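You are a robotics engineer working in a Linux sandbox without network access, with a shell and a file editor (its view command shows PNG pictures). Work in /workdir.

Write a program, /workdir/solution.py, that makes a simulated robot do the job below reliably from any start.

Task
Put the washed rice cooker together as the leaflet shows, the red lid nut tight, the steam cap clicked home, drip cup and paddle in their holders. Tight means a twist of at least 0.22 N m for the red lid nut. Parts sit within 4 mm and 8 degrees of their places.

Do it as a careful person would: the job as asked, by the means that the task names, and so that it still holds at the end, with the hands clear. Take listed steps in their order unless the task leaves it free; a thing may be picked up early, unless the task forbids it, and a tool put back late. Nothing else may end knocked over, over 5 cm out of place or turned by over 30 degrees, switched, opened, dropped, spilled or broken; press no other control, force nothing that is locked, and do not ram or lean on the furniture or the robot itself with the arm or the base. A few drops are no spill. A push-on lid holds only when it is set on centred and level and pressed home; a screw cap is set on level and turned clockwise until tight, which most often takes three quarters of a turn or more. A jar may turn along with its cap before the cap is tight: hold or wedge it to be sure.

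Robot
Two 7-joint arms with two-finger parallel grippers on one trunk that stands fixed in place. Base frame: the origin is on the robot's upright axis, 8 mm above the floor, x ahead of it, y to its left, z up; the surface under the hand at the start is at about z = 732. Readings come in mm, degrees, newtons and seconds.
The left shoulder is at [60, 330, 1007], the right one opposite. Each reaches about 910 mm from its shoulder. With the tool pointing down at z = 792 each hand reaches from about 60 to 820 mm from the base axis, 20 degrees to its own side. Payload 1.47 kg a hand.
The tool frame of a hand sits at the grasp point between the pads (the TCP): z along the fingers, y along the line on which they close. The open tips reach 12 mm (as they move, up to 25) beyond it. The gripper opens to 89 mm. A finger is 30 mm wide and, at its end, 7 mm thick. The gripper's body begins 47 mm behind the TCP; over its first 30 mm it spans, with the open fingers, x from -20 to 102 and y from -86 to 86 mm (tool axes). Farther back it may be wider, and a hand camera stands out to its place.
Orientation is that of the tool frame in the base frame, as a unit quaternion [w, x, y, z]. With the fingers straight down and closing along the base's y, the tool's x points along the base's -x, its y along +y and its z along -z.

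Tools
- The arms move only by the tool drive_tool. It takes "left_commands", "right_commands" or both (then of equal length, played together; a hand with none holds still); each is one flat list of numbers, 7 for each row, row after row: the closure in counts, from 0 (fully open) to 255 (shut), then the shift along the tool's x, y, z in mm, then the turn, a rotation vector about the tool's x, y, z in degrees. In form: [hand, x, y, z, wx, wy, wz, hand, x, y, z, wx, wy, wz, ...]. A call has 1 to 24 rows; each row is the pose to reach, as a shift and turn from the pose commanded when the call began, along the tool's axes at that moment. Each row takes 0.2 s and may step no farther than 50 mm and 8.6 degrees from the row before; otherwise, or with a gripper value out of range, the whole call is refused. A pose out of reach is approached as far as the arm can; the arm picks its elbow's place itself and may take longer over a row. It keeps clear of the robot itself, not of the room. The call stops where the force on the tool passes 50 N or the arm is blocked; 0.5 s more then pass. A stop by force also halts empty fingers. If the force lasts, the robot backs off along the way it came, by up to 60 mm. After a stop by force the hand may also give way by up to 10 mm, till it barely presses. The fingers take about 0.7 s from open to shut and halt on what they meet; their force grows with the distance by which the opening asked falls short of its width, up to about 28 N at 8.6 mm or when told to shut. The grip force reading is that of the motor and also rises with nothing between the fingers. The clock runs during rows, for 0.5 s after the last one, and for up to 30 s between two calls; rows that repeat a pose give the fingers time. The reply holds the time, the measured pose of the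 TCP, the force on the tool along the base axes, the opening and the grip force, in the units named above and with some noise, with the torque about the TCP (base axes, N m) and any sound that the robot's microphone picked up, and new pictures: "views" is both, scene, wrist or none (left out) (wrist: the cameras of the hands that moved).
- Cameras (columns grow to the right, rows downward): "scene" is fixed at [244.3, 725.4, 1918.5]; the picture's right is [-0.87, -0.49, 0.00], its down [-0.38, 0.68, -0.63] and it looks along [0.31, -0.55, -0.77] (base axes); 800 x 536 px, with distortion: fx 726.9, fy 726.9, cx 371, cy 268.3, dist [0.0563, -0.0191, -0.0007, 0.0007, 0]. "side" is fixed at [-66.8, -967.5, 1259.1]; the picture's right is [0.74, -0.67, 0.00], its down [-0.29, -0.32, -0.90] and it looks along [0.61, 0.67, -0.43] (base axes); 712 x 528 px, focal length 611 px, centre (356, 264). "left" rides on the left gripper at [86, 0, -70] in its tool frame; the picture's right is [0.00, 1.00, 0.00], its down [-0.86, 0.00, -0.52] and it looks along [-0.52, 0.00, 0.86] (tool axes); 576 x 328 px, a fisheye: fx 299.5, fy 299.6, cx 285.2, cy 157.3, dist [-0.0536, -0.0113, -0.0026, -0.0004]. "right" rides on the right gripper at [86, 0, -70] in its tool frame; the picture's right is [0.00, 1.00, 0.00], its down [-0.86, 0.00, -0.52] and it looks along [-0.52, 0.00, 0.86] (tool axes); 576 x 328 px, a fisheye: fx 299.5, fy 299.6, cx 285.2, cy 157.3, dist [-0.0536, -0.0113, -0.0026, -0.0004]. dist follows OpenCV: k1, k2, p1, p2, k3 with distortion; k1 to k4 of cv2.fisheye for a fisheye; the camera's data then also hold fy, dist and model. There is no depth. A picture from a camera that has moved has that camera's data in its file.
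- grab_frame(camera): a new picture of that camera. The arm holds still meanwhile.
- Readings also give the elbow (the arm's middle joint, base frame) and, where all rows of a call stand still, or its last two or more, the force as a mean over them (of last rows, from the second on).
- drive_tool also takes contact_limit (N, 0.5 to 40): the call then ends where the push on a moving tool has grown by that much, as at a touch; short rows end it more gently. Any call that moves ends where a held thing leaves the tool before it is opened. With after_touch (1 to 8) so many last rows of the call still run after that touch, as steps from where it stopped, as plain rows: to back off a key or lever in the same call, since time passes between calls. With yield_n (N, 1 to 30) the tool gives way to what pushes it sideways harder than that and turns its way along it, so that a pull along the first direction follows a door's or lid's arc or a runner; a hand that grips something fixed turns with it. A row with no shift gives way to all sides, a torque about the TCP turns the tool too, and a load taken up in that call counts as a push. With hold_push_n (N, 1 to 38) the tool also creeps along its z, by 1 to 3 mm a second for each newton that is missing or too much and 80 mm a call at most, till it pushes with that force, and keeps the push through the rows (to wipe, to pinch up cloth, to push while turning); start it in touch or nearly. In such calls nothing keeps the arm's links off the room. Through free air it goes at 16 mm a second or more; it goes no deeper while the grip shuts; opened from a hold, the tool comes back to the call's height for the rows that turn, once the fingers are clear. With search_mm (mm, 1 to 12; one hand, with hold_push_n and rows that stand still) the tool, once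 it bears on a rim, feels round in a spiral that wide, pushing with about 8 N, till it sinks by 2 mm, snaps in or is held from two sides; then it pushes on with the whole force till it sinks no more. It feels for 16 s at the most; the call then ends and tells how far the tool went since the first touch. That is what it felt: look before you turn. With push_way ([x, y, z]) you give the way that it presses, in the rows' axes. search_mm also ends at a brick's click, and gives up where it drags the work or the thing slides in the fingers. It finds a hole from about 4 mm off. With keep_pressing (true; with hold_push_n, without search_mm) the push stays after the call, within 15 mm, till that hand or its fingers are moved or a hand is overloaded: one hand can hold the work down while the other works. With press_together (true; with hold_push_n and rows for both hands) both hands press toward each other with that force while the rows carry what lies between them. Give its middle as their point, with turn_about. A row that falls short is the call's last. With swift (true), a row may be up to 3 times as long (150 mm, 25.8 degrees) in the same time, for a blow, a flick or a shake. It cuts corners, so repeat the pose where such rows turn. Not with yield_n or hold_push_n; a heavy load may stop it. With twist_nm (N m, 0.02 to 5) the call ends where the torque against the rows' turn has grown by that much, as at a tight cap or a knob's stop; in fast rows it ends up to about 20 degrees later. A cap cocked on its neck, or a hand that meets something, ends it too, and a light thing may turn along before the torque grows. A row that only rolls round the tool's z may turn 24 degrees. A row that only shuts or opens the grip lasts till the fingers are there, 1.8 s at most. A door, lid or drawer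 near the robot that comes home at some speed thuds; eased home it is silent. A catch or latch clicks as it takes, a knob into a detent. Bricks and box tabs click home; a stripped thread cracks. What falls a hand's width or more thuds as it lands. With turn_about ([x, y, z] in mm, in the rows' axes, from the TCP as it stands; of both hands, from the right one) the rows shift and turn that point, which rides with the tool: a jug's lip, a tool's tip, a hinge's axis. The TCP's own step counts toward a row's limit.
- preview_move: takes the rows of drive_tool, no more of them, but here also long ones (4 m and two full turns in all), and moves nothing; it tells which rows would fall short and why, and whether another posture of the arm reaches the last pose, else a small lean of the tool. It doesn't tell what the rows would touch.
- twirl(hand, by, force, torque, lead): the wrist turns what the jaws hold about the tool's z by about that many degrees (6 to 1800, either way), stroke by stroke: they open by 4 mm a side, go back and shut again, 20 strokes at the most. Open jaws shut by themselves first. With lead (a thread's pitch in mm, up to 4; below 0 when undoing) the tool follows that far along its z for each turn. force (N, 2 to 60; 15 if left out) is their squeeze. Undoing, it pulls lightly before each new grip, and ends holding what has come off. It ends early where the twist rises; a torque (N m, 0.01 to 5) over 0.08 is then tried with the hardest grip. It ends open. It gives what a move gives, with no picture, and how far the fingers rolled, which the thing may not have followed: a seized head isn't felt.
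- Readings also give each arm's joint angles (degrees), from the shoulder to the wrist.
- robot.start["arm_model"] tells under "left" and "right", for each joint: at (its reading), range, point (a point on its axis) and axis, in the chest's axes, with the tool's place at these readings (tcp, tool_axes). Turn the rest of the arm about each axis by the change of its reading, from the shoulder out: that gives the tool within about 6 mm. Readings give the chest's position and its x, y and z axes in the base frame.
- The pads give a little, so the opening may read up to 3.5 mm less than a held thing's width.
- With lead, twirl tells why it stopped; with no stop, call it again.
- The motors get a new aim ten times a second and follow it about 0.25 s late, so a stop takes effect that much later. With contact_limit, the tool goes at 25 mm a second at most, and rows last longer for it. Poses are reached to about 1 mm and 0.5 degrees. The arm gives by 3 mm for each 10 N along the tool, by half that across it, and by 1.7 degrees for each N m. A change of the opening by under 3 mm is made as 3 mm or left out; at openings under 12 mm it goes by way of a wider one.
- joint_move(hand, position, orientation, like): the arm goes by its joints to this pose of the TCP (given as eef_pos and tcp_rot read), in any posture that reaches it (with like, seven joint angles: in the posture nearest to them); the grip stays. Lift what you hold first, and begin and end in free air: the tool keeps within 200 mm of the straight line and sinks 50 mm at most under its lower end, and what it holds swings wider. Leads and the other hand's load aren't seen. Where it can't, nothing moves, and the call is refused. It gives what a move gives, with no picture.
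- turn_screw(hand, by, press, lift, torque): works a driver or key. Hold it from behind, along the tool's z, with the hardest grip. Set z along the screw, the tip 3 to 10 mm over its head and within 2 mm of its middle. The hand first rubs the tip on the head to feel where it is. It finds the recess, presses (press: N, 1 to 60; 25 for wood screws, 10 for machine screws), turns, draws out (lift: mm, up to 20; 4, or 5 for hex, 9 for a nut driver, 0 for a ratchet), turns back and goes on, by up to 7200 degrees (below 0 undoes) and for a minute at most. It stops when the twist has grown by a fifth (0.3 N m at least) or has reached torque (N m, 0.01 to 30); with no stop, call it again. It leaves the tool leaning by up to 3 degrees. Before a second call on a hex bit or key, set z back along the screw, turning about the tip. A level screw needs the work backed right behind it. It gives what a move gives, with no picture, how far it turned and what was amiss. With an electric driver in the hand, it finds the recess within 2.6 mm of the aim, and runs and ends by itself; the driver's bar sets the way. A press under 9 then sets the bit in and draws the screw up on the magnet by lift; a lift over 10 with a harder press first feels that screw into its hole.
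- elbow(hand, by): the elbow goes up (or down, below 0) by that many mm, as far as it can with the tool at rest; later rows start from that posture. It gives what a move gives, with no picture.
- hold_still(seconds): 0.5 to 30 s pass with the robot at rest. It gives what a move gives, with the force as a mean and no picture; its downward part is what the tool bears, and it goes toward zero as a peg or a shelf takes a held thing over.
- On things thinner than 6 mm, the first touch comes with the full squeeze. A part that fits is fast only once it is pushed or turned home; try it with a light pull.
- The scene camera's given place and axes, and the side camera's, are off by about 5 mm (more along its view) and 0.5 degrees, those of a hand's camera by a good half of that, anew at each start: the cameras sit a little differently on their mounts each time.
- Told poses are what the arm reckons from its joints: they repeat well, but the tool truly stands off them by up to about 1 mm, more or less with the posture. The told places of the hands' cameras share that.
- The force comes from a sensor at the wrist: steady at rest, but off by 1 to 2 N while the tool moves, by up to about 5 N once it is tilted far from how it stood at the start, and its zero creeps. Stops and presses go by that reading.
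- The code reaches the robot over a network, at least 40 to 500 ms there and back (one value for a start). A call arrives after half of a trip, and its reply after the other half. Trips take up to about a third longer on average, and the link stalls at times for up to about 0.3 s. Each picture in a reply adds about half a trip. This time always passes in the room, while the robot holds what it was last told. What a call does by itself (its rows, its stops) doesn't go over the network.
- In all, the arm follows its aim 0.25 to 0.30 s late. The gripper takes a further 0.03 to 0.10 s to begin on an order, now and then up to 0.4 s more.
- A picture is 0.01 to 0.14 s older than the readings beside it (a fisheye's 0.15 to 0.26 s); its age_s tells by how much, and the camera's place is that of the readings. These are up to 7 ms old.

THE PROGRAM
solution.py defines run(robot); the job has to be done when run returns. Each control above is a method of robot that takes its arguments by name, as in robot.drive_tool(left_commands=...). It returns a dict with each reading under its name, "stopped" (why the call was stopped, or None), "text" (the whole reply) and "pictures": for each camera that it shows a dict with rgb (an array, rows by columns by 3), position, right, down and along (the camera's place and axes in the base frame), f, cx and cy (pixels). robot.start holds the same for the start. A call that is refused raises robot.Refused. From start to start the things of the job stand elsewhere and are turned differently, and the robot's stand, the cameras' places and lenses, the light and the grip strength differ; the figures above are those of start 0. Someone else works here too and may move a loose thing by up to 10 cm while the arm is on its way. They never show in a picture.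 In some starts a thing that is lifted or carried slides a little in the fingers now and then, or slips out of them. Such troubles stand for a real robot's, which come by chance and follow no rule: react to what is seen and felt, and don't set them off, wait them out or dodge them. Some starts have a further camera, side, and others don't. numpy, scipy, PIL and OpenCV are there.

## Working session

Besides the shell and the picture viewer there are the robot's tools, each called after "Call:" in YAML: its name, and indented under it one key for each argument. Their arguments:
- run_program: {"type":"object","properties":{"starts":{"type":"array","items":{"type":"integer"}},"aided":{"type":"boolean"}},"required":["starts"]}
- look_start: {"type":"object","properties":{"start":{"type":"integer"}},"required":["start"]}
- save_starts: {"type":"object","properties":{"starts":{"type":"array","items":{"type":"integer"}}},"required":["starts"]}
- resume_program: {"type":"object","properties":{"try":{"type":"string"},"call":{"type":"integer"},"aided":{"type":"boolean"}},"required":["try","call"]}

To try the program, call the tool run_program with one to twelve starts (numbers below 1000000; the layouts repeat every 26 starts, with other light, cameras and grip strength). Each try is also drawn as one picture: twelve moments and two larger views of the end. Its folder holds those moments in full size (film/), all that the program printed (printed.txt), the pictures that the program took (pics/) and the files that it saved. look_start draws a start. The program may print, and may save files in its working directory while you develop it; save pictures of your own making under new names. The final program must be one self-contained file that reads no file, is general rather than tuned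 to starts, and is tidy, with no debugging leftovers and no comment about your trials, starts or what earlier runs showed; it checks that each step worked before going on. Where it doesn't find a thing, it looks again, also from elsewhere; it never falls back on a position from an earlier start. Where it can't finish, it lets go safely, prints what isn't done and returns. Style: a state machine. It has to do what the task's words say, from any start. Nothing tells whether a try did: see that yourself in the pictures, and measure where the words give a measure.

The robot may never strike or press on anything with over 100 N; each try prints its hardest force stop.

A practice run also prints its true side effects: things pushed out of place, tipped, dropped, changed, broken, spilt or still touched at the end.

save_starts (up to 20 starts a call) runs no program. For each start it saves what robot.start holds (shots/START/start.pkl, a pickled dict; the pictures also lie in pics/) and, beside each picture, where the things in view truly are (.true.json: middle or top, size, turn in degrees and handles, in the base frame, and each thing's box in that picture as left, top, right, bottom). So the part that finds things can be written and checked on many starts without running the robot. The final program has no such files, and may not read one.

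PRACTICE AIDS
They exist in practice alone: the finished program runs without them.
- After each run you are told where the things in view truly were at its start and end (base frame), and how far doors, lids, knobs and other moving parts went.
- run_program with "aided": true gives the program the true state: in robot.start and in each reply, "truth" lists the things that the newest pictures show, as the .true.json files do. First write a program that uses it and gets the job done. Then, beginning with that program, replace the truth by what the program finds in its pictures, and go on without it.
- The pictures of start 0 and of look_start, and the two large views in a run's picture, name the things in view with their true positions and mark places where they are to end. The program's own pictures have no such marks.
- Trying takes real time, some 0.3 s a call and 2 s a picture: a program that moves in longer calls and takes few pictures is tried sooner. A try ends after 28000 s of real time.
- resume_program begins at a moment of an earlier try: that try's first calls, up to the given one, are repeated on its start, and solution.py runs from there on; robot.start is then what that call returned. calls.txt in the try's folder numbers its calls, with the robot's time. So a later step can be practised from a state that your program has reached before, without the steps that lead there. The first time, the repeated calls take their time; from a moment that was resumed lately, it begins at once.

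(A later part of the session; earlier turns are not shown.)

```bash
cd /workdir; sed -n 1,330p src/f_job.py
```

```text
# ---------------------------------------------------------------- the job

ATTEMPTS = 8
FAR, NEAR = 360, 230
PLAIN = .62
TIGHT = .31
PITCH = 1.25
STROKE = 240
NUT_OPENING = 55
OFF_CENTRE, PADDLE_OFF_CENTRE = 2.4, 3.2
OVERVIEW = {'left': [(140, 45), (140, 20), (400, 20), (400, 45)],
            'right': [(-180, 45), (-180, 20), (-480, 20), (-480, 45)]}
TABLE_TOUR = [(x, y) for y in (-660, -420, -180, 60, 300, 540) for x in (500, 800)]
PECKS = sorted(grid((3.9, 1.3), (3.9, 1.3), 0, 0, 0, 0), key=lambda peck: math.hypot(*peck))
TWISTS = [(0, 0, 0, 0, 0, angle) for angle in (.8, -.8, 1.6, -1.6)]
PROUD = {'nut': 4.5, 'cap': 1.5}
RECENTRE = {'gasket': 'insert', 'weight': 'lid', 'paddle': 'paddle', 'cup': 'lid'}


class Job:
    """The state machine. Each state is a method that returns the next state."""

    def __init__(self, robot):
        self.robot = robot
        self.arms = {side: Arm(robot, side) for side in ('left', 'right')}
        self.arm = self.arms['left']
        self.world = World()
        self.planner = Planner(self.world, {side: arm.chain for side, arm in self.arms.items()})
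        self.mounts = {}
        self.todo, self.done, self.on_block = list(ORDER), [], set(ON_BLOCK)
        self.failures, self.failed_moves = 0, []
        self.move = self.held = self.goal = self.rounds = self.correction = None

    def run(self):
        state = self.survey
        while state:
            try:
                state = state()
            except (Trouble, self.robot.Refused) as trouble:
                print('Trouble:', trouble)
                self.failures += 1
                state = self.recover if self.failures < ATTEMPTS + 3 else None
        if self.todo:
            print('Not done:', ', '.join(KIT[name].label for name in self.todo))

    @property
    def name(self):
        return self.todo[0]

    @property
    def part(self):
        return KIT[self.name]

    # ------------------------------------------------------------ states: finding things

    def survey(self):
        """Looks over the whole table with both hands."""
        views = []
        for side, arm in self.arms.items():
            pictures = []
            for y, lean in OVERVIEW[side]:
                self.travel(arm, shifted(tool(0, lean), (500 + 4 * lean, y, 1080)))
                pictures.append((arm.picture(), arm.pose))
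            self.mounts[side], _ = camera_mount(pictures)
            views += [View(picture, hand, arm.width, self.mounts[side]) for picture, hand in pictures]
        self.world.take_stock(views)
        return self.look_again

    def look_again(self):
        """Takes closer looks for as long as something is missing."""
        for first in range(0, len(TABLE_TOUR), 2):
            if self.world.poses.keys() < KIT.keys():
                self.world.take_stock([view for place in TABLE_TOUR[first:first + 2]
                                       for view in self.looks_at(vec(*place, self.world.table), 2)])
        missing = [KIT[name].label for name in KIT if name not in self.world.poses]
        if missing:
            print('Not found:', ', '.join(missing))
            return self.finish
        self.planner.mark_table()
        return self.plan

    def search(self):
        """Looks for a part that is not where it was: first round its last place, then all over the table."""
        world, name, part = self.world, self.name, self.part
        last = vec(*world.poses[name][:2, 3], world.table)
        world.poses[name] = frame(last)
        tour = sorted((vec(*place, world.table) for place in TABLE_TOUR), key=lambda place: norm(place - last))
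        for place in [last] + tour:
            views = list(self.looks_at(place, 3))
            world.follow('body', self.done, views)
            world.follow('block', self.on_block, views)
            if self.sight(name, shifted(world.seat_of(name), PROUD.get(name, 0) * UP), views, PLAIN) > PLAIN:
                return self.inspect if name in self.done else self.secure
            if name in self.on_block and self.sight(name, world.poses['block'] @ part.on_block, views, PLAIN) > PLAIN:
                return self.plan
            pose, merit = world.find_fallen(name, views, place, 230)
            if merit > SURE - .1 and part.rests:
                centre = part.centre(pose)
                pose, merit = world.find_fallen(name, list(self.looks_at(centre, 3, NEAR)), centre, 35)
            if merit > SURE:
                world.poses[name] = pose
                return self.plan
        print('Not found:', self.part.label)
        return self.finish

    # ------------------------------------------------------------ states: moving a part

    def plan(self):
        if not self.todo:
            return self.finish
        self.move = self.planner.next_move(self.name, self.world.seat_of(self.name), self.failed_moves)
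        self.use(self.move.side)
        return self.approach

    def approach(self):
        """Hovers over the part and sees exactly where it is."""
        arm, pick = self.arm, self.move.pick
        hand = pick.pose @ self.move.grip.pose
        hovers = [shifted(hand, 45 * way_off(hand) - back * hand[:3, 2]) for back in (25, 0)]
        arm.fingers(OPEN)
        self.travel(arm, hovers[np.isinf(arm.chain.solve(hovers, pick.joints)[1]).argmin()], pick.joints)
        spread = IN_PLACE if self.name in (*self.on_block, *self.done) else ON_TABLE
        pose, share = self.world.track(self.name, [self.look()], pick.pose, spread, self.part.level(pick.pose))
        if share < .4:
            raise Trouble('the %s is not where it was' % self.part.label)
        self.world.poses[self.name] = pose
        return self.grasp

    def grasp(self):
        arm, grip, pose = self.arm, self.move.grip, self.world.poses[self.name]
        hand, hold = pose @ grip.pose, grip.hold
        up, feel = way_off(hand), hold.touch is not None and tilt_of(pose @ inv(hold.rest)) < 5
        arm.fingers(grip.opening)
        arm.reach(shifted(hand, 32 * up), PAD)
        if arm.sink(shifted(hand, 3 * feel * up), 4, up=up):
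            if (arm.pose - hand)[:3, 3] @ up > 3 + 3 * feel:
                raise Trouble('the fingers met something on their way to the %s' % self.part.label)
            arm.nudge(1.5 * up)
        elif not feel:
            arm.settle(hand, PAD)
        if feel:
            arm.sink(shifted(hand, -5 * UP), 3, 1)
            arm.nudge(hold.touch * UP)
        arm.fingers(0)
        if not (-4.5 < arm.width - hold.width < 3 if hold.seats else 5 < arm.width < grip.opening - 3):
            raise Trouble('the fingers did not close on the %s' % self.part.label)
        self.held = inv(arm.pose) @ pose
        for either in self.arms.values():
            either.heard = ''
        return self.recentre if self.name in self.done else self.lift

    def lift(self):
        self.arm.nudge(50 * way_off(self.arm.pose), 4)
        self.check_hold()
        return self.carry

    def carry(self):
        part, move = self.part, self.move
        self.goal = move.put.pose
        self.rounds = [PECKS[:1], PECKS[:1] + TWISTS * bool(part.points_at) + PECKS[1:9], PECKS[:1] + PECKS[9:21]]
        self.travel(self.arm, self.hand_for(self.goal, part.entry + part.sag if move.final else 30), move.put.joints)
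        self.check_hold()
        self.on_block.discard(self.name)
        return self.align if move.final else self.set_down

    def set_down(self):
        """Rests the part on the table."""
        if not self.arm.sink(self.hand_for(self.goal, 4), 3):
            self.arm.sink(self.hand_for(self.goal, -30), 3, 1.5)
        self.check_hold()
        self.world.poses[self.name] = shifted(self.goal, (self.arm.pose @ self.held - self.goal)[:3, 3] * (1, 1, 0))
        self.let_go()
        return self.plan if self.failures < ATTEMPTS else self.finish

    def align(self):
        """Sees the part and its seat in one picture, and brings the part over the seat."""
        arm = self.arm
        for _ in range(4):
            view = self.look()
            self.see_held(view)
            self.see_cooker([view], self.part.host)
            self.goal = self.world.nearest_seat(self.name)
            hover = self.hand_for(self.goal, np.clip(self.height(), self.part.entry + 14, self.part.entry + 30))
            if norm((hover - arm.pose)[:3, 3]) < 5 and norm(turn_of(inv(hover) @ arm.pose)) < 3:
                break
            arm.glide(hover, 5, 2)
            arm.check_way()
        return self.lower

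    def lower(self):
        """Lowers the part into its seat. Where it stays on the rim, looks anew and feels round a few times."""
        arm, entry, proud = self.arm, self.part.entry, PROUD.get(self.name, 0)
        above = entry + 4
        for peck in self.rounds.pop(0):
            goal = varied(self.goal, [peck])[0]
            arm.reach(self.hand_for(goal, above), self.held[:3, 3])
            landed = any(arm.sink(self.hand_for(goal, depth), 3, stride) for depth, stride in
                         ((entry - 4, 2), (proud + 3, 4), (proud - 12, 1.2)) if depth < self.height())
            if proud + 2 < self.height() < entry - 2.5:
                arm.sink(self.hand_for(goal, -10), 7, 1.5)
            self.check_hold()
            if landed and self.height() < proud + 3.5:
                return self.release
            if not landed:
                break
            above = self.height() + 3
        arm.nudge(max(entry + 14 - self.height(), 8) * UP, 5)
        if not self.rounds:
            raise Trouble('the %s does not go into its seat' % self.part.label)
        return self.align

    def recentre(self):
        """Slides a part that has crept or tipped aside back to the middle of its seat."""
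        self.goal = self.correction @ self.world.poses[self.name]
        self.arm.reach(self.hand_for(self.goal, 0), self.held[:3, 3])
        self.release()
        return self.inspect

    def release(self):
        if self.name == 'paddle':
            self.poise_paddle()
        self.world.poses[self.name] = shifted(self.goal, PROUD.get(self.name, 0) * UP)
        self.let_go()
        return self.check

    def check(self):
        """Sees whether the part sits where it should."""
        views = itertools.chain([self.look()], self.looks_at(self.part.centre(self.goal), 2, NEAR))
        if not any(self.see_cooker([view], self.name) for view in views):
            raise Trouble('the %s is not in its seat' % self.part.label)
        return self.secure

    def secure(self):
        return {'nut': self.take_nut, 'cap': self.press_cap}.get(self.name, self.advance)

    def advance(self):
        print('The %s is in place.' % self.part.label)
        self.done.append(self.todo.pop(0))
        self.failures, self.failed_moves = 0, []
        if self.done[-1] in RECENTRE:
            self.todo.insert(0, RECENTRE[self.done[-1]])
            return self.inspect
        return self.plan

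    def inspect(self):
        """Sees whether a part with play has stayed near enough to the middle of its seat."""
        poses, part = self.world.poses, self.part
        if self.name == 'paddle':
            self.see_cooker(list(self.looks_at(apply(poses['paddle'], 70 * UP), 3, 280)), 'paddle')
            pose, wanted, allowed = poses['paddle'], self.world.nearest_seat('paddle'), PADDLE_OFF_CENTRE
        else:
            self.see_cooker(list(self.looks_at(KIT['body'].centre(poses['body']), 1, 310)), self.name)
            pose, allowed = poses[self.name], OFF_CENTRE
            wanted = shifted(pose, (poses['body'] - pose)[:3, 3] * (1, 1, 0))
        self.correction = wanted @ inv(pose)
        if norm(apply(wanted - pose, part.hull[:, 2].max() / 2 * UP)[:2]) > allowed and self.failures < 3:
            self.failures += 1
        else:
            self.todo.pop(0)
            self.failures = 0
        return self.plan

    # ------------------------------------------------------------ states: nut and cap

    def take_nut(self):
        """Sets the nearer hand round the nut. It comes in leaning, which needs less reach than upright."""
        nut = self.world.poses['nut'][:3, 3]
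        self.use(min(self.arms, key=lambda side: norm(nut - self.arms[side].chain.shoulder)))
        arm = self.arm
        arm.fingers(NUT_OPENING)
        self.travel(arm, self.at_nut(nut + 35 * UP, 12))
        arm.reach(self.at_nut(nut + 26 * UP, 8), PAD)
        if arm.sink(self.at_nut(nut, 8), 4):
            raise Trouble('the fingers met something on their way to the nut')
        arm.glide(self.at_nut(nut, 0))
        return self.run_down

    def run_down(self):
        """Turns the nut in long strokes until it meets resistance."""
        for _ in range(10):
            self.regrip_nut(STROKE / 2)
            if not self.arm.screw(STROKE, 10, PITCH, twist_nm=.15):
                return self.tighten
        raise Trouble('the nut does not take')

    def tighten(self):
        """Turns the nut in small steps until the wrist reads enough torque."""
        arm = self.arm
        idle = self.regrip_nut(0)
        for _ in range(40):
            arm.screw(2, 10, PITCH)
            if arm.torque[2] - idle > TIGHT:
                return self.leave_nut
        return self.run_down

    def leave_nut(self):
        arm, poses = self.arm, self.world.poses
        arm.fingers(NUT_OPENING)
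        nut = vec(*arm.aim[:2, 3], self.world.seat_of('nut')[2, 3])
        arm.screw(turn_of(inv(arm.aim) @ self.at_nut(nut, 0))[2], 23)
        arm.glide(self.at_nut(nut + 30 * UP, 10), 10)
        arm.glide(self.at_nut(nut + 60 * UP, 25))
        poses['nut'] = frame(nut)
        view = self.look()
        self.see_cooker([view], 'lid')
        self.see_cooker([view], 'nut')
        return self.advance

    def press_cap(self):
        """Presses the cap with the shut fingertips, ever harder, until it is heard to snap."""
        top = apply(self.world.poses['cap'], 26 * UP)
        side, hand, tip = self.planner.poke(top, self.arm.side)
        self.use(side)
        arm = self.arm
        arm.fingers(0)
        self.travel(arm, shifted(hand, 35 * UP))
        arm.reach(shifted(hand, 6 * UP), tip)
        idle = arm.force
        arm.sink(shifted(hand, -10 * UP), 4, 2)
        for _ in range(18):
            load = arm.force - idle
            if self.snapped() or load[2] > 42 or not arm.nudge(load * (.5, .5, 0) - 3.5 * UP):
                break
        arm.glide(shifted(hand, 35 * UP), 10)
        if not self.snapped():
            raise Trouble('the steam cap did not click')
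        self.world.poses['cap'] = self.world.seat_of('cap')
        return self.advance

    # ------------------------------------------------------------ states: trouble and end
```

```bash
cd /workdir; sed -n '331,$p' src/f_job.py
```

```text
    def recover(self):
        """Frees the hand after trouble, and goes on to look for the part."""
        arm = self.arm
        self.failed_moves += [self.move] * bool(self.move)
        if self.held is not None:
            self.world.poses[self.name] = arm.pose @ self.held
            if arm.width > 3:
                return self.put_aside
        self.held = None
        if arm.closure == 255:
            arm.fingers(max(self.move.grip.opening, arm.width + 10))
        arm.nudge(45 * UP, 10)
        if not self.todo or self.failures >= ATTEMPTS:
            return self.finish
        return self.survey if self.planner.area is None else self.search

    def put_aside(self):
        """Takes the part to a free spot; as a last resort, sets it down on what is under it."""
        if self.failures > ATTEMPTS:
            self.goal = frame((*self.world.poses[self.name][:2, 3], self.world.table))
            return self.set_down
        self.move = self.planner.way_out(self.name, self.move)
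        self.arm.nudge(10 * UP, 5)
        return self.carry

    def finish(self):
        for arm in self.arms.values():
            self.park(arm)

    # ------------------------------------------------------------ helpers

    def travel(self, arm, goal, seed=None):
        """Takes the arm to goal. A load is ferried gently, unless the wrist would pass through its straight posture."""
        joints, strain = arm.chain.solve([goal], seed)
        if not np.isfinite(strain[0]):
            raise Trouble('a pose is out of the %s arm\'s reach' % arm.side)
        load = (self.name, self.held) if self.held is not None and arm is self.arm else None
        gentle = bool(load) and min(arm.joints[5], joints[0, 5]) > STRAIGHT_WRIST
        way = self.planner.route(arm, goal, joints[0], load, gentle)
        for start, end in zip(way, way[1:]):
            if gentle:
                arm.ferry(start, end)
            else:
                arm.swing(*end)

    def park(self, arm):
        outward = np.sign(arm.chain.shoulder[1])
        goal = shifted(tool(20 * outward, 20), (400, 460 * outward, 1080))
        if norm((goal - arm.pose)[:3, 3]) > 10:
            self.travel(arm, goal)

    def use(self, side):
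        """Makes this the working arm, with the other one out of its way."""
        for arm in self.arms.values():
            if arm.side != side:
                self.park(arm)
        self.arm = self.arms[side]

    def look(self):
        return View(self.arm.picture(), self.arm.pose, self.arm.width, self.mounts[self.arm.side])

    def looks_at(self, place, count, distance=FAR):
        """Yields up to count views of the place from above, each from elsewhere."""
        for side, pose, joints in self.planner.viewpoints(place, distance, self.todo[:1])[:count]:
            self.use(side)
            self.travel(self.arm, pose, joints)
            self.arm.fingers(OPEN)
            yield self.look()

    def sight(self, name, pose, views, least):
        """How well the views show a thing about at pose; where that is better than least, notes its place."""
        if not views:
            return 0
        if name == 'paddle':
            pose, share = self.world.hunt(name, views, varied(pose, grid(0, 0, 0, 0, (8, 2), 0)), LEANING, frame(), 5)
        else:
            pose, share = self.world.track(name, views, pose, IN_PLACE)
        if name == 'pin' and not self.world.fills(name, views, pose):  # the red ring round its hole looks alike
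            return 0
        if share > least:
            self.world.poses[name] = pose
        return share

    def see_cooker(self, views, name):
        """Places the cooker as the views see it, then one of its parts on it; tells whether that part was seen."""
        poses = self.world.poses
        before = poses['body']
        body = self.sight('body', before, views, .5)
        self.world.move(self.done, poses['body'] @ inv(before))
        share = body if name == 'body' else self.sight(name, poses[name], views, .5)
        if max(body, share) < .2:
            raise Trouble('the %s is not where it should be' % KIT[name].label)
        return share > .5

    def see_held(self, view):
        """Sees how the part sits in the fingers; it may have slid down, drooped or swivelled."""
        world, prior = self.world, view.hand @ self.held
        pose, share = world.track(self.name, [view], prior, IN_HAND, inv(self.held) @ frame(PAD))
        pivot = inv(prior) @ frame(apply(view.hand, PAD), (0, 0, bearing(view.hand[:3, 1]) - 90))
        droop = abs(self.held[1, 3]) > 30 and (18, 6)
        for doubtful, middle, spans in ((.8, -9, (0, 0, (6, 4), droop, 0, 0)),
                                        (.5, 14, (not droop and (10, 10), 0, (28, 14), droop, (24, 12), 0))):
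            if share < doubtful:
                guesses = varied(shifted(prior, middle * UP), grid(*spans), pivot)
                slid, better = world.hunt(self.name, [view], guesses, SLID, pivot, 14)
                pose, share = (slid, better) if better > share + .2 else (pose, share)
        if share < .42:
            raise Trouble('the %s does not sit in the fingers as it should' % self.part.label)
        self.held, world.poses[self.name] = inv(view.hand) @ pose, pose

    def snapped(self):
        return any('snap' in arm.heard for arm in self.arms.values())

    def hand_for(self, pose, above):
        return shifted(pose, above * UP) @ inv(self.held)

    def height(self):
        """How far the held part is above its goal."""
        return (self.arm.pose @ self.held - self.goal)[2, 3]

    def check_hold(self):
        if self.arm.width < 3:
            raise Trouble('the %s slipped out of the fingers' % self.part.label)

    def let_go(self):
        self.arm.fingers(self.move.grip.opening)
        self.held = None
        self.arm.nudge(48 * UP, 10)

    def poise_paddle(self):
        """Opening fingers tip the paddle towards the hand, so it is stood close to the holder's wall on that side."""
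        towards = -np.sign(self.arm.pose[:3, 2] @ self.goal[:3, 0])
        self.goal = self.goal @ frame((1.3 * towards, 0, 0), (0, .5 * towards, 0))
        self.arm.reach(self.hand_for(self.goal, self.height() + .5), self.held[:3, 3])

    def at_nut(self, foot, lean):
        """The hand's pose with its pads beside a nut that stands at foot."""
        hand = shifted(tool(bearing(foot - self.arm.chain.shoulder), lean), foot + 14 * UP)
        return hand @ frame(-PAD)

    def regrip_nut(self, back):
        """Opens, unwinds the wrist by whole flats to about back and shuts; gives the open hand's torque reading."""
        arm = self.arm
        arm.fingers(NUT_OPENING)
        arm.screw(-60 * round((arm.chain.roll_sense * arm.joints[6] + back) / 60), 23)
        place = (*self.world.poses['body'][:2, 3], self.world.seat_of('nut')[2, 3] + 30)
        arm.reach(shifted(tool(bearing(arm.pose[:3, 0]), 0), place), PAD)
        idle = arm.torque[2]
        arm.fingers(0)
        if abs(arm.width - KIT['nut'].holds[0].width) > 5:
            raise Trouble('the fingers did not close on the nut')
        return idle


def run(robot):
    Job(robot).run()
```

```bash
cd /workdir; cat src/c_vision.py
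```

```text
# ---------------------------------------------------------------- seeing

TABLE_ABOUT = 732
SURE = .52
FLAT_TOPS = ('block', 'lid')
ON_TABLE = (3, 3, .7, 0, 0, 3)
IN_PLACE = (1.5, 1.5, .7, 0, 0, 1)
IN_HAND = (2, .5, 2, 1.5, 3, 1.5)
LEANING = (1.5, 1.5, .7, 0, 3, 1)
SLID = (3, .5, 4, 3, 3, 1.5)
SEARCHED = (9, 9, 1, 0, 0, 9)
PROPPED = (9, 9, 12, 9, 9, 9)


class View:
    """A picture from a hand's fisheye camera, with maps of its edges and colours."""

    def __init__(self, picture, hand, opening, mount):
        told = frame(picture['position'], turn_of(np.transpose([picture[k] for k in ('right', 'down', 'along')])))
        self.pose, self.hand = told @ mount, hand
        self.focal, self.centre = vec(picture['f'], picture['fy']), vec(picture['cx'], picture['cy'])
        self.bend = np.r_[picture['dist'][::-1], 1]
        rgb = picture['rgb'].astype(np.float32)
        self.light = cv2.GaussianBlur((rgb / 255) ** 2.2, (0, 0), .6)
        self.log = np.log(cv2.GaussianBlur(rgb, (0, 0), .9) + 12)
        gx, gy = (cv2.Sobel(self.log, cv2.CV_32F, *way, scale=1 / 8) for way in ((1, 0), (0, 1)))
        xx, yy, xy = (gx * gx).mean(2), (gy * gy).mean(2), (gx * gy).mean(2)
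        self.grain = cv2.GaussianBlur(np.dstack([xx - yy, 2 * xy]) / (xx + yy + .035 ** 2)[..., None], (0, 0), .8)
        rows, columns = np.indices(rgb.shape[:2])
        self.clear = (np.hypot(columns - self.centre[0], rows - self.centre[1]) < .98 * self.focal[0]).astype(np.uint8)
        self.clear[:3] = self.clear[-14:] = self.clear[:, :3] = self.clear[:, -3:] = 0
        for box in finger_boxes(opening) if opening is not None else ():
            self.blot(self.clear, apply(hand, box.outline()))
        warmth = cv2.blur(self.log @ WARMER, (5, 5))
        self.bare = np.clip(1.9 - warmth + np.percentile(warmth[self.clear > 0], 25), .25, 1)

    def project(self, points):
        local = (points - self.pose[:3, 3]) @ self.pose[:3, :3]
        r = np.hypot(local[..., 0], local[..., 1]) + 1e-9
        angle = np.minimum(np.arctan2(r, local[..., 2]), 1.35)
        return local[..., :2] * (angle * np.polyval(self.bend, angle ** 2) / r)[..., None] * self.focal + self.centre

    def blot(self, mask, points, value=0):
        cv2.fillConvexPoly(mask, cv2.convexHull(self.project(points).round().astype(np.int32)), value)

    def overlooks(self, places, steepness=.68):
        """Whether the camera looks down on each place steeply enough."""
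        return unit(self.pose[:3, 3] - places)[..., 2] > steepness

    def faces(self, place):
        return unit(place - self.pose[:3, 3]) @ self.pose[:3, 2] > .35

    def shows(self, place):
        return self.overlooks(place, .45) and self.lookup(self.clear, self.project(place))

    def lookup(self, image, pixels):
        index = np.clip(pixels + .5, 0, vec(*image.shape[1::-1]) - 1).astype(np.int32)
        return image[index[..., 1], index[..., 0]]

    def trace(self, poses, edges):
        """Pixels and normals in the picture of edges placed at each of the poses."""
        turn = poses[:, :3, :3].transpose(0, 2, 1)
        points = edges[:, :3] @ turn + poses[:, None, :3, 3]
        pixels = self.project(points)
        return pixels, unit(self.project(points + .2 * edges[:, 3:] @ turn) - pixels)[..., ::-1] * (-1, 1)

    def snap(self, pixels, normals, reach):
        """How far along each normal the nearest strong edge lies; nan where there is none."""
        steps = np.arange(-reach - 1, reach + 1.1, .5)
        line = pixels[:, None] + normals[:, None] * steps[:, None]
        along = normals[:, None, ::-1] * (-1, 1)
        profile = sum(cv2.remap(self.light, (line + k * along).astype(np.float32), None, cv2.INTER_CUBIC)
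                      for k in (-1.2, 0, 1.2)).clip(0) / 3
        slope = norm(profile[:, 2:] - profile[:, :-2])
        shade = np.log(profile ** (1 / 2.2) + .08)
        contrast = norm(shade[:, 4:] - shade[:, :-4])
        before, here, after = slope[:, :-2], slope[:, 1:-1], slope[:, 2:]
        free = self.lookup(self.clear, line) > 0
        peak = (here >= before) & (here > after) & (contrast > .07) & free[:, 4:] & free[:, :-4]
        merit = peak * np.sqrt(contrast) * np.exp(-.8 * (steps[2:-2] / reach) ** 2)
        offset = steps[2:-2] + .25 * (before - after) / np.minimum(before - 2 * here + after, -1e-9)
        best = np.arange(len(pixels)), merit.argmax(1)
        return np.where(peak[best], offset[best], np.nan)


class Patch:
    """A view's pixels round a centre, and how far each of them has the colours of a part."""

    def __init__(self, view, part, centre):
        width = 2 * part.radius + 26
        size = int(min(width / .7, 220))
        self.view, self.part = view, part
        self.zoom = size * norm(centre - view.pose[:3, 3]) / (view.focal[0] * width)
        self.offset = size / 2 - self.zoom * view.project(centre)
        mask, log = (cv2.warpAffine(image, np.c_[self.zoom * np.eye(2), self.offset], (size, size))
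                     for image in (view.clear, view.log))
        self.mask = mask > 0
        self.ends = np.cumsum([len(solid.outline()) for solid in part.solids])[:-1]
        self.colours = []
        for blob in part.blobs if self.mask.any() else ():
            values = log[self.mask] @ blob.colour
            ground, peak = np.percentile(values, (35, 96))
            self.colours.append(np.clip((values - ground) / max(peak - ground, 1.1) * 4 - 1.8, 0, 1))

    def overlap(self, pose):
        """How many pixels lie both in the part's silhouette and its colours, and how many in either or are hidden."""
        corners = self.view.project(apply(pose, self.part.hull)) * self.zoom + self.offset
        outlines = [cv2.convexHull(points) for points in np.split(corners.round().astype(np.int32), self.ends)]
        counts = np.zeros(2)
        for blob, colour in zip(self.part.blobs, self.colours):
            shape = np.zeros(self.mask.shape, np.uint8)
            for outline in outlines[blob.first:]:
                cv2.fillConvexPoly(shape, outline, 1)
            seen = shape[self.mask]
            counts += colour @ seen * vec(1, -1) + (0, colour.sum() + .6 * seen.sum() + .4 * shape.sum())
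        return counts


def resemblance(patches, pose):
    both, either = sum(patch.overlap(pose) for patch in patches)
    return both / (either + 1)


def climb(patches, pose, steps):
    """Shifts and turns a part by the steps (6 sizes, base axes) for as long as its silhouettes fit better."""
    best, steps = resemblance(patches, pose), np.diag(steps)[np.flatnonzero(steps)]
    for _ in range(6):
        before = best
        for step in np.r_[steps, -steps]:
            trial = varied(pose, [step], patches[0].part.level(pose))[0]
            pose, best = best_fit([(pose, best), (trial, resemblance(patches, trial))])
        if best == before:
            break
    return pose, best


def agreement(views, edges, poses):
    """For each pose, how well the edges (one array for each view) lie on edges of the pictures."""
    total, seen = np.zeros(len(poses)), np.zeros(len(poses))
    for view, lines in zip(views, edges):
        pixels, normals = view.trace(poses, lines)
        grain, clear = view.lookup(view.grain, pixels), view.lookup(view.clear, pixels)
        x, y = normals[..., 0], normals[..., 1]
        total += (clear * (grain[..., 0] * (x * x - y * y) + grain[..., 1] * 2 * x * y)).sum(1)
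        seen += clear.sum(1)
    return total / np.maximum(seen, .6 * max(map(len, edges)) + 1)


def varied(pose, changes, pivot=frame()):
    """The pose shifted and turned by each row (x, y, z, turn about x, y, z) of changes, in its frame pivot."""
    changes = np.array(changes, float)
    steps = np.tile(np.eye(4), (len(changes), 1, 1))
    steps[:, :3, :3], steps[:, :3, 3] = rotation(changes[:, 3:]), changes[:, :3]
    return pose @ pivot @ steps @ inv(pivot)


def grid(*spans):
    """All combinations of values; each span is (limit, step), or 0 for a value that stays 0."""
    return list(itertools.product(*(np.arange(-span[0], span[0] + 1e-6, span[1]) if span else [0] for span in spans)))


def sweep(views, edges, pose, changes, pivot=frame()):
    poses = varied(pose, changes, pivot)
    scores = [agreement(views, edges, some) for some in np.array_split(poses, 1 + len(poses) // 2000)]
    return poses[np.concatenate(scores).argmax()]


def fit(views, edges, guess, spread, prior=None, pivot=frame(), reaches=(4, 3, 2, 2)):
    """Refines a pose on the pictures' edges, with spread (6 sigmas) round prior. Gives it and its share of hits."""
    pose, prior = guess, guess if prior is None else prior
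    stiffness = 1 / np.square(np.maximum(spread, 1e-3))
    for reach in reaches:
        probes = varied(pose, np.r_[np.zeros((1, 6)), .01 * np.eye(6)], pivot)
        slopes, offsets = [], []
        for view, lines in zip(views, edges):
            pixels, normals = view.trace(probes, lines)
            clear = view.lookup(view.clear, pixels[0]) > 0
            if clear.any():
                slopes.append(((pixels[1:] - pixels[0]) * normals[0]).sum(2).T[clear] / .01)
                offsets.append(view.snap(pixels[0, clear], normals[0, clear], reach))
        if not offsets:
            return guess, 0
        slopes, offsets = np.vstack(slopes), np.nan_to_num(np.concatenate(offsets), nan=1e3)
        away, step = inv(prior @ pivot) @ pose @ pivot, np.zeros(6)
        for scale in np.geomspace(reach, reach / 2.2, 6):
            weights = 1 / (1 + ((offsets - slopes @ step) / scale) ** 2) ** 2
            step = np.linalg.solve(slopes.T @ (slopes * weights[:, None]) + np.diag(stiffness),
                                   slopes.T @ (weights * offsets) - stiffness * np.r_[away[:3, 3], turn_of(away)])
        pose = varied(pose, [step], pivot)[0]
    return pose, (abs(offsets - slopes @ step) < 1).sum() / max(len(offsets), .35 * max(map(len, edges)), 10)


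def best_fit(fits):
    return max(fits, key=lambda found: found[1])


def camera_mount(pictures):
    """How the camera really sits against its told place, from (picture, hand pose) pairs with open fingers."""
    views = [View(picture, hand, None, frame()) for picture, hand in pictures]
    for view in views:
        view.pose = inv(view.hand) @ view.pose
    edges = [np.vstack([line.edges() for line in OPEN_FINGERS])] * len(views)
    guesses = varied(frame(), grid((9, .75), (9, .75), (6, 2), 0, 0, 0))
    seen, share = best_fit(fit(views, edges, guess, (5, 5, 5, .3, .3, .3), frame(), frame(CAMERA_AT))
                           for guess in guesses[np.argsort(-agreement(views, edges, guesses))[:4]])
    return inv(views[0].pose) @ inv(seen) @ views[0].pose, share


class World:
    """Where the table and the things are believed to be."""

    def __init__(self):
        self.table = TABLE_ABOUT
        self.poses = {}

    def gap(self, points, skip=(), extra=None):
        """Distance of each point from the nearest thing."""
        gap = np.full(points.shape[:-1], 150.0)
        for name, pose in {**self.poses, **(extra or {})}.items():
            near = norm(points - pose[:3, 3]) < 260
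            if name not in skip and near.any():
                local = apply(inv(pose), points[near])
                gap[near] = np.min([gap[near]] + [solid.distance(local) for solid in KIT[name].solids], 0)
        return gap

    def edges(self, name, pose, views):
        """For each view, those of the thing's marks that nothing hides."""
        return [self.visible(name, pose, view.pose[:3, 3]) for view in views]

    def visible(self, name, pose, eye):
        marks = [*KIT[name].marks, *KIT[name].underside * (tilt_of(pose) > 30)]
        lines = np.vstack([mark.edges(apply(inv(pose), eye)) for mark in marks])
        return lines[self.in_sight(apply(pose, lines[:, :3]), eye, extra={name: pose})]

    def in_sight(self, points, eye, skip=(), extra=None):
        rays = points[..., None, :] + unit(eye - points)[..., None, :] * np.linspace(2.5, 5, 50).cumsum()[:, None]
        return self.gap(rays, skip, extra).min(-1) > -.3

    def track(self, name, views, prior, spread, pivot=frame()):
        """Fits a thing that is expected near prior; a fit farther off wins only where it is clearly better."""
        edges = self.edges(name, prior, views)
        near, share = fit(views, edges, prior, spread, prior, pivot)
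        loosest = np.argsort(spread[:3])[1:]
        guess = sweep(views, edges, prior, grid(*(i in loosest and (3 * spread[i], .7) for i in range(6))), pivot)
        far, better = fit(views, self.edges(name, guess, views), guess, spread, prior, pivot)
        return (far, better) if better > share + .08 else (near, share)

    def hunt(self, name, views, guesses, spread, pivot, reach):
        """The best fit of a thing that may be up to reach pixels off any of the guesses."""
        reaches = np.geomspace(reach, 2, 5).round()
        rough = [(*fit(views, self.edges(name, guess, views), guess, spread, guess, pivot, reaches), guess)
                 for guess in guesses]
        return best_fit(fit(views, self.edges(name, pose, views), pose, spread, guess, pivot)
                        for pose, _, guess in sorted(rough, key=lambda found: -found[1])[:6])

    def follow(self, name, riders, views):
        """Finds a thing in the views again if it was shoved aside, and moves its riders along with it."""
        old = self.poses[name]
        views = [view for view in views if view.shows(KIT[name].centre(old))]
        if len(views) > 1 and self.track(name, views, old, ON_TABLE)[1] < .45:
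            edges = [lines[::1 + len(lines) // 50] for lines in self.edges(name, old, views[:1])]
            guess = sweep(views[:1], edges, old, grid((105, 3), (105, 3), 0, 0, 0, (44, 4)))
            pose, share = self.hunt(name, views, varied(guess, grid(0, 0, 0, 0, 0, (40, 8))), SEARCHED, frame(), 8)
            if share > .6:
                self.move([name, *riders], pose @ inv(old))

    def move(self, names, change):
        self.poses.update({name: change @ self.poses[name] for name in names})

    def places(self, around=(680, -70), reach=(350, 750), height=0):
        return vec(*around[:2], self.table + height) + grid((reach[0], 7), (reach[1], 7), 0)

    def uncovered(self, view, name, plain=(), margin=0):
        """The view without the pixels that show known things, but for this one and the flat tops of the plain ones."""
        mask, rest = np.ones_like(view.clear), copy.copy(view)
        for other in KIT:
            if other != name and other in self.poses and view.faces(self.poses[other][:3, 3]):
                for i, solid in enumerate(KIT[other].solids):
                    view.blot(mask, apply(self.poses[other], solid.outline()), int(other in plain and i < 2))
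        rest.clear = view.clear * cv2.erode(mask, np.ones((2 * margin + 1,) * 2))
        return rest

    def likeness(self, name, views, centres, on_table):
        """For each centre, how well the colours round it suit the thing."""
        total, seen = np.zeros(len(centres)), np.zeros(len(centres))
        spokes, blobs = Ring(1, 0).edges()[:, :3], KIT[name].blobs
        for view in views:
            near = view.overlooks(centres, .68 if on_table else .45)
            for blob in blobs:
                inner, outer = (view.project(centres[near, None] + r * spokes) for r in (blob.inner, blob.outer))
                clear, image = view.lookup(view.clear, inner) * view.lookup(view.clear, outer), view.log @ blob.colour
                excess = np.clip(view.lookup(image, inner) - view.lookup(image, outer), -.5 * on_table, 1)
                total[near] += (clear * excess * (view.lookup(view.bare, outer) if on_table else 1)).sum(1)
                seen[near] += clear.sum(1)
        return total / np.maximum(seen, (10 if on_table else 20) * len(blobs))

    def candidates(self, name, views, centres, on_table):
        """The few centres, clear of the other things, at which the colours suit the thing best."""
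        blob = KIT[name].blobs[0]
        scores, found = self.likeness(name, views, centres, on_table), []
        ring = .8 * blob.inner * Ring(1, 0).edges()[:, :3]
        for _ in range(40):
            centre, score = centres[scores.argmax()], scores.max()
            if score < .27 or len(found) == 5:
                break
            scores[norm(centres - centre) < 25] = 0
            low = vec(*centre[:2], min(centre[2], self.table + 20)) if on_table else centre
            if self.gap(low + ring, (name,)).min() > 0:
                found.append((centre, score))
        return found

    def find(self, name, views, places, leeway=1):
        """The pose in which the thing stands upright at one of the places, and how sure that is."""
        part, fits = KIT[name], [(None, 0)]
        middle, spread = frame(part.middle * UP), (9, 9, leeway, 0, 0, 9)
        circular = isinstance(part.marks[0], Ring)
        outline = part.marks[0].edges() if circular else World().visible(name, frame(), 1e4 * UP)
        span = (min(.6 * (part.blobs[0].outer - part.blobs[0].inner), 27.5), 2.5)
        changes = grid(span, span, leeway > 4 and (leeway, 4), 0, 0, not circular and (180, 6))
        bare = [self.uncovered(view, name) for view in views]
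        for centre, score in self.candidates(name, bare, places + part.middle * UP, True):
            if math.sqrt(score) < best_fit(fits)[1]:
                break
            near = [view for view in views if view.overlooks(centre)]
            pose = sweep(near, [outline] * len(near), frame(centre) @ inv(middle), changes)
            pose, _ = fit(near, [outline] * len(near), pose, spread)
            guesses = [self.aligned(name, near, pose)] if circular else [pose, pose @ spin(90)]
            pose, share = self.hunt(name, near, guesses, spread, middle, 4)
            fits.append((pose, share * math.sqrt(score)))
        return best_fit(fits)

    def aligned(self, name, views, pose):
        """A thing with a round outline at pose, turned about its axis so that its other marks fit as well."""
        part = KIT[name]
        if part.turns == ROUND or not isinstance(part.marks[0], Ring):
            return pose
        marks = np.vstack([mark.edges(1e4 * UP) for mark in part.marks[1:]])
        return sweep(views, [marks] * len(views), pose, grid(0, 0, 0, 0, 0, (180, 1)))

    def find_fallen(self, name, views, around, reach):
        """The pose of a part that lies near around in any way, and how sure that is."""
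        part = KIT[name]
        step = 7 + part.blobs[0].inner / 20
        centres = vec(*around[:2], self.table + 108) + grid((reach, step), (reach, step), (102, step))
        centres = centres[self.leeway(centres, name) < part.radius]
        if part.rests:
            return self.find_tumbled(name, views, centres)
        fits = [self.find(name, views, self.places(around, (reach, reach)))]
        if fits[0][1] < .7:
            pose, merit = self.find_propped(name, views, centres, step)
            fits.append((pose, merit - .1))
        return best_fit(fits)

    def leeway(self, points, name):
        """Distance of each point from the table or the nearest thing but this one."""
        return np.minimum(self.gap(points, (name,)), points[..., 2] - self.table)

    def find_tumbled(self, name, views, centres):
        """The pose of a small part near one of the centres, by its silhouettes and edges, and how sure that is."""
        part, fits = KIT[name], [(None, 0)]
        views = [self.uncovered(view, name, FLAT_TOPS, 3) for view in views]
        for centre, _ in self.candidates(name, views, centres, False):
            near = [view for view in views if view.shows(centre) and self.in_sight(centre, view.pose[:3, 3], (name,))]
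            patches = [Patch(view, part, centre) for view in near]
            rough = [climb(patches, shifted(pose, centre - part.centre(pose)), (3, 3, 3, 0, 0, 0))
                     for pose in part.attitudes() * (len(near) > 1)]
            for pose, _ in sorted(rough, key=lambda found: -found[1])[:10]:
                for steps, doubt in (((1.5, 1.5, 1.5, 0, 0, 6), 0), ((1.5, 1.5, 1.5, 6, 6, 6), .07)):
                    pose, _ = climb(patches, pose, steps)
                    edges = self.edges(name, pose, near)
                    pose, _ = fit(near, edges, pose, 2 * vec(*steps), pivot=part.level(pose), reaches=(5, 4, 3, 2, 2))
                    merit = math.sqrt(resemblance(patches, pose) * max(agreement(near, edges, pose[None])[0], 0) * 1.6)
                    hover = abs(self.leeway(apply(pose, part.hull), name).min())
                    fits.append((pose, merit - doubt - np.clip(.015 * (hover - 2), 0, .15)))
        return best_fit(fits)

    def fills(self, name, views, pose):
        """Whether a part's silhouettes at pose have its colours."""
        part = KIT[name]
        return resemblance([Patch(self.uncovered(view, name, FLAT_TOPS, 3), part, part.centre(pose))
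                            for view in views], pose) > .42

    def find_propped(self, name, views, centres, step):
        """The pose of a large round part that lies tilted on or against other things, and how sure that is."""
        part, fits = KIT[name], [(None, 0)]
        middle, span = frame(part.middle * UP), (1.6 * step, .4 * step)
        attitudes = [spin(turn) @ tipped(tilt, part.middle, 0) for tilt in (-35, -10, 22) for turn in range(0, 360, 24)]
        for centre, score in self.candidates(name, views, centres, False)[:3]:
            near, guesses = [view for view in views if view.overlooks(centre, .45)], []
            edges = [part.marks[0].edges()] * len(near)
            for pose in frame(centre) @ attitudes:
                pose = sweep(near, edges, pose, grid(span, span, span, 0, 0, 0))
                guesses.append(fit(near, edges, pose, PROPPED, pivot=middle, reaches=(8, 5, 3, 2)))
            guesses.sort(key=lambda found: -found[1])
            pose, share = self.hunt(name, near, [self.aligned(name, near, pose) for pose, _ in guesses[:8]],
                                    PROPPED, middle, 4)
            fits.append((pose, share * min(1, math.sqrt(2 * score))))
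        return best_fit(fits)

    def find_block(self, views):
        """The block hardly stands out from the table, so it is found from the red pin in it."""
        home = KIT['pin'].on_block
        pin, _ = self.find('pin', views, self.places(height=home[2, 3]))
        if pin is None:
            return None, 0
        near = [view for view in views if view.overlooks(pin[:3, 3])]
        outline = [KIT['block'].marks[0].edges()] * len(near)
        pose = sweep(near, outline, pin @ inv(home), grid((2, 2), (2, 2), 0, 0, 0, (180, 2)), home)
        return fit(near, outline, pose, (9, 9, 1, 0, 0, 9))

    def set_block(self, pose, names):
        self.poses['block'] = pose
        self.poses.update({name: pose @ KIT[name].on_block for name in names})

    def take_stock(self, views):
        """Looks for the things that are not known yet; the first of them also gives the table's height."""
        for name in SEARCH_ORDER:
            if name not in self.poses:
                pose, merit = self.find_block(views) if name == 'block' else \
                    self.find(name, views, self.places(), leeway=3 if self.poses else 24)
                if merit > SURE:
                    self.poses[name] = pose
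                    self.table = np.median([self.poses[known][2, 3] for known in SEARCH_ORDER if known in self.poses])
                    if name == 'block':
                        self.set_block(pose, ON_BLOCK)
        for name in self.poses.keys() & SEARCH_ORDER:
            self.poses[name][2, 3] = self.table

    def seat_of(self, name):
        """Where the part belongs. Parts with play in their host are drawn towards the body's axis."""
        part, body = KIT[name], self.poses['body']
        seat = self.poses[part.host] @ part.seat
        if part.host in ('pot', 'gasket'):
            seat[:2, 3] = (seat[:2, 3] + body[:2, 3]) / 2
        if part.points_at:
            return frame(seat[:3, 3], (0, 0, bearing(apply(body, part.points_at) - seat[:3, 3])))
        return seat

    def nearest_seat(self, name):
        """Of the ways in which the part fits its seat, the one that takes the least turning."""
        part, pose, seat = KIT[name], self.poses[name], self.seat_of(name)
        if part.turns == ROUND:
            return frame(seat[:3, 3], (0, 0, bearing(pose[:3, 0])))
        return min((seat @ spin(turn) for turn in part.turns), key=lambda turned: norm(turn_of(inv(pose) @ turned)))
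```

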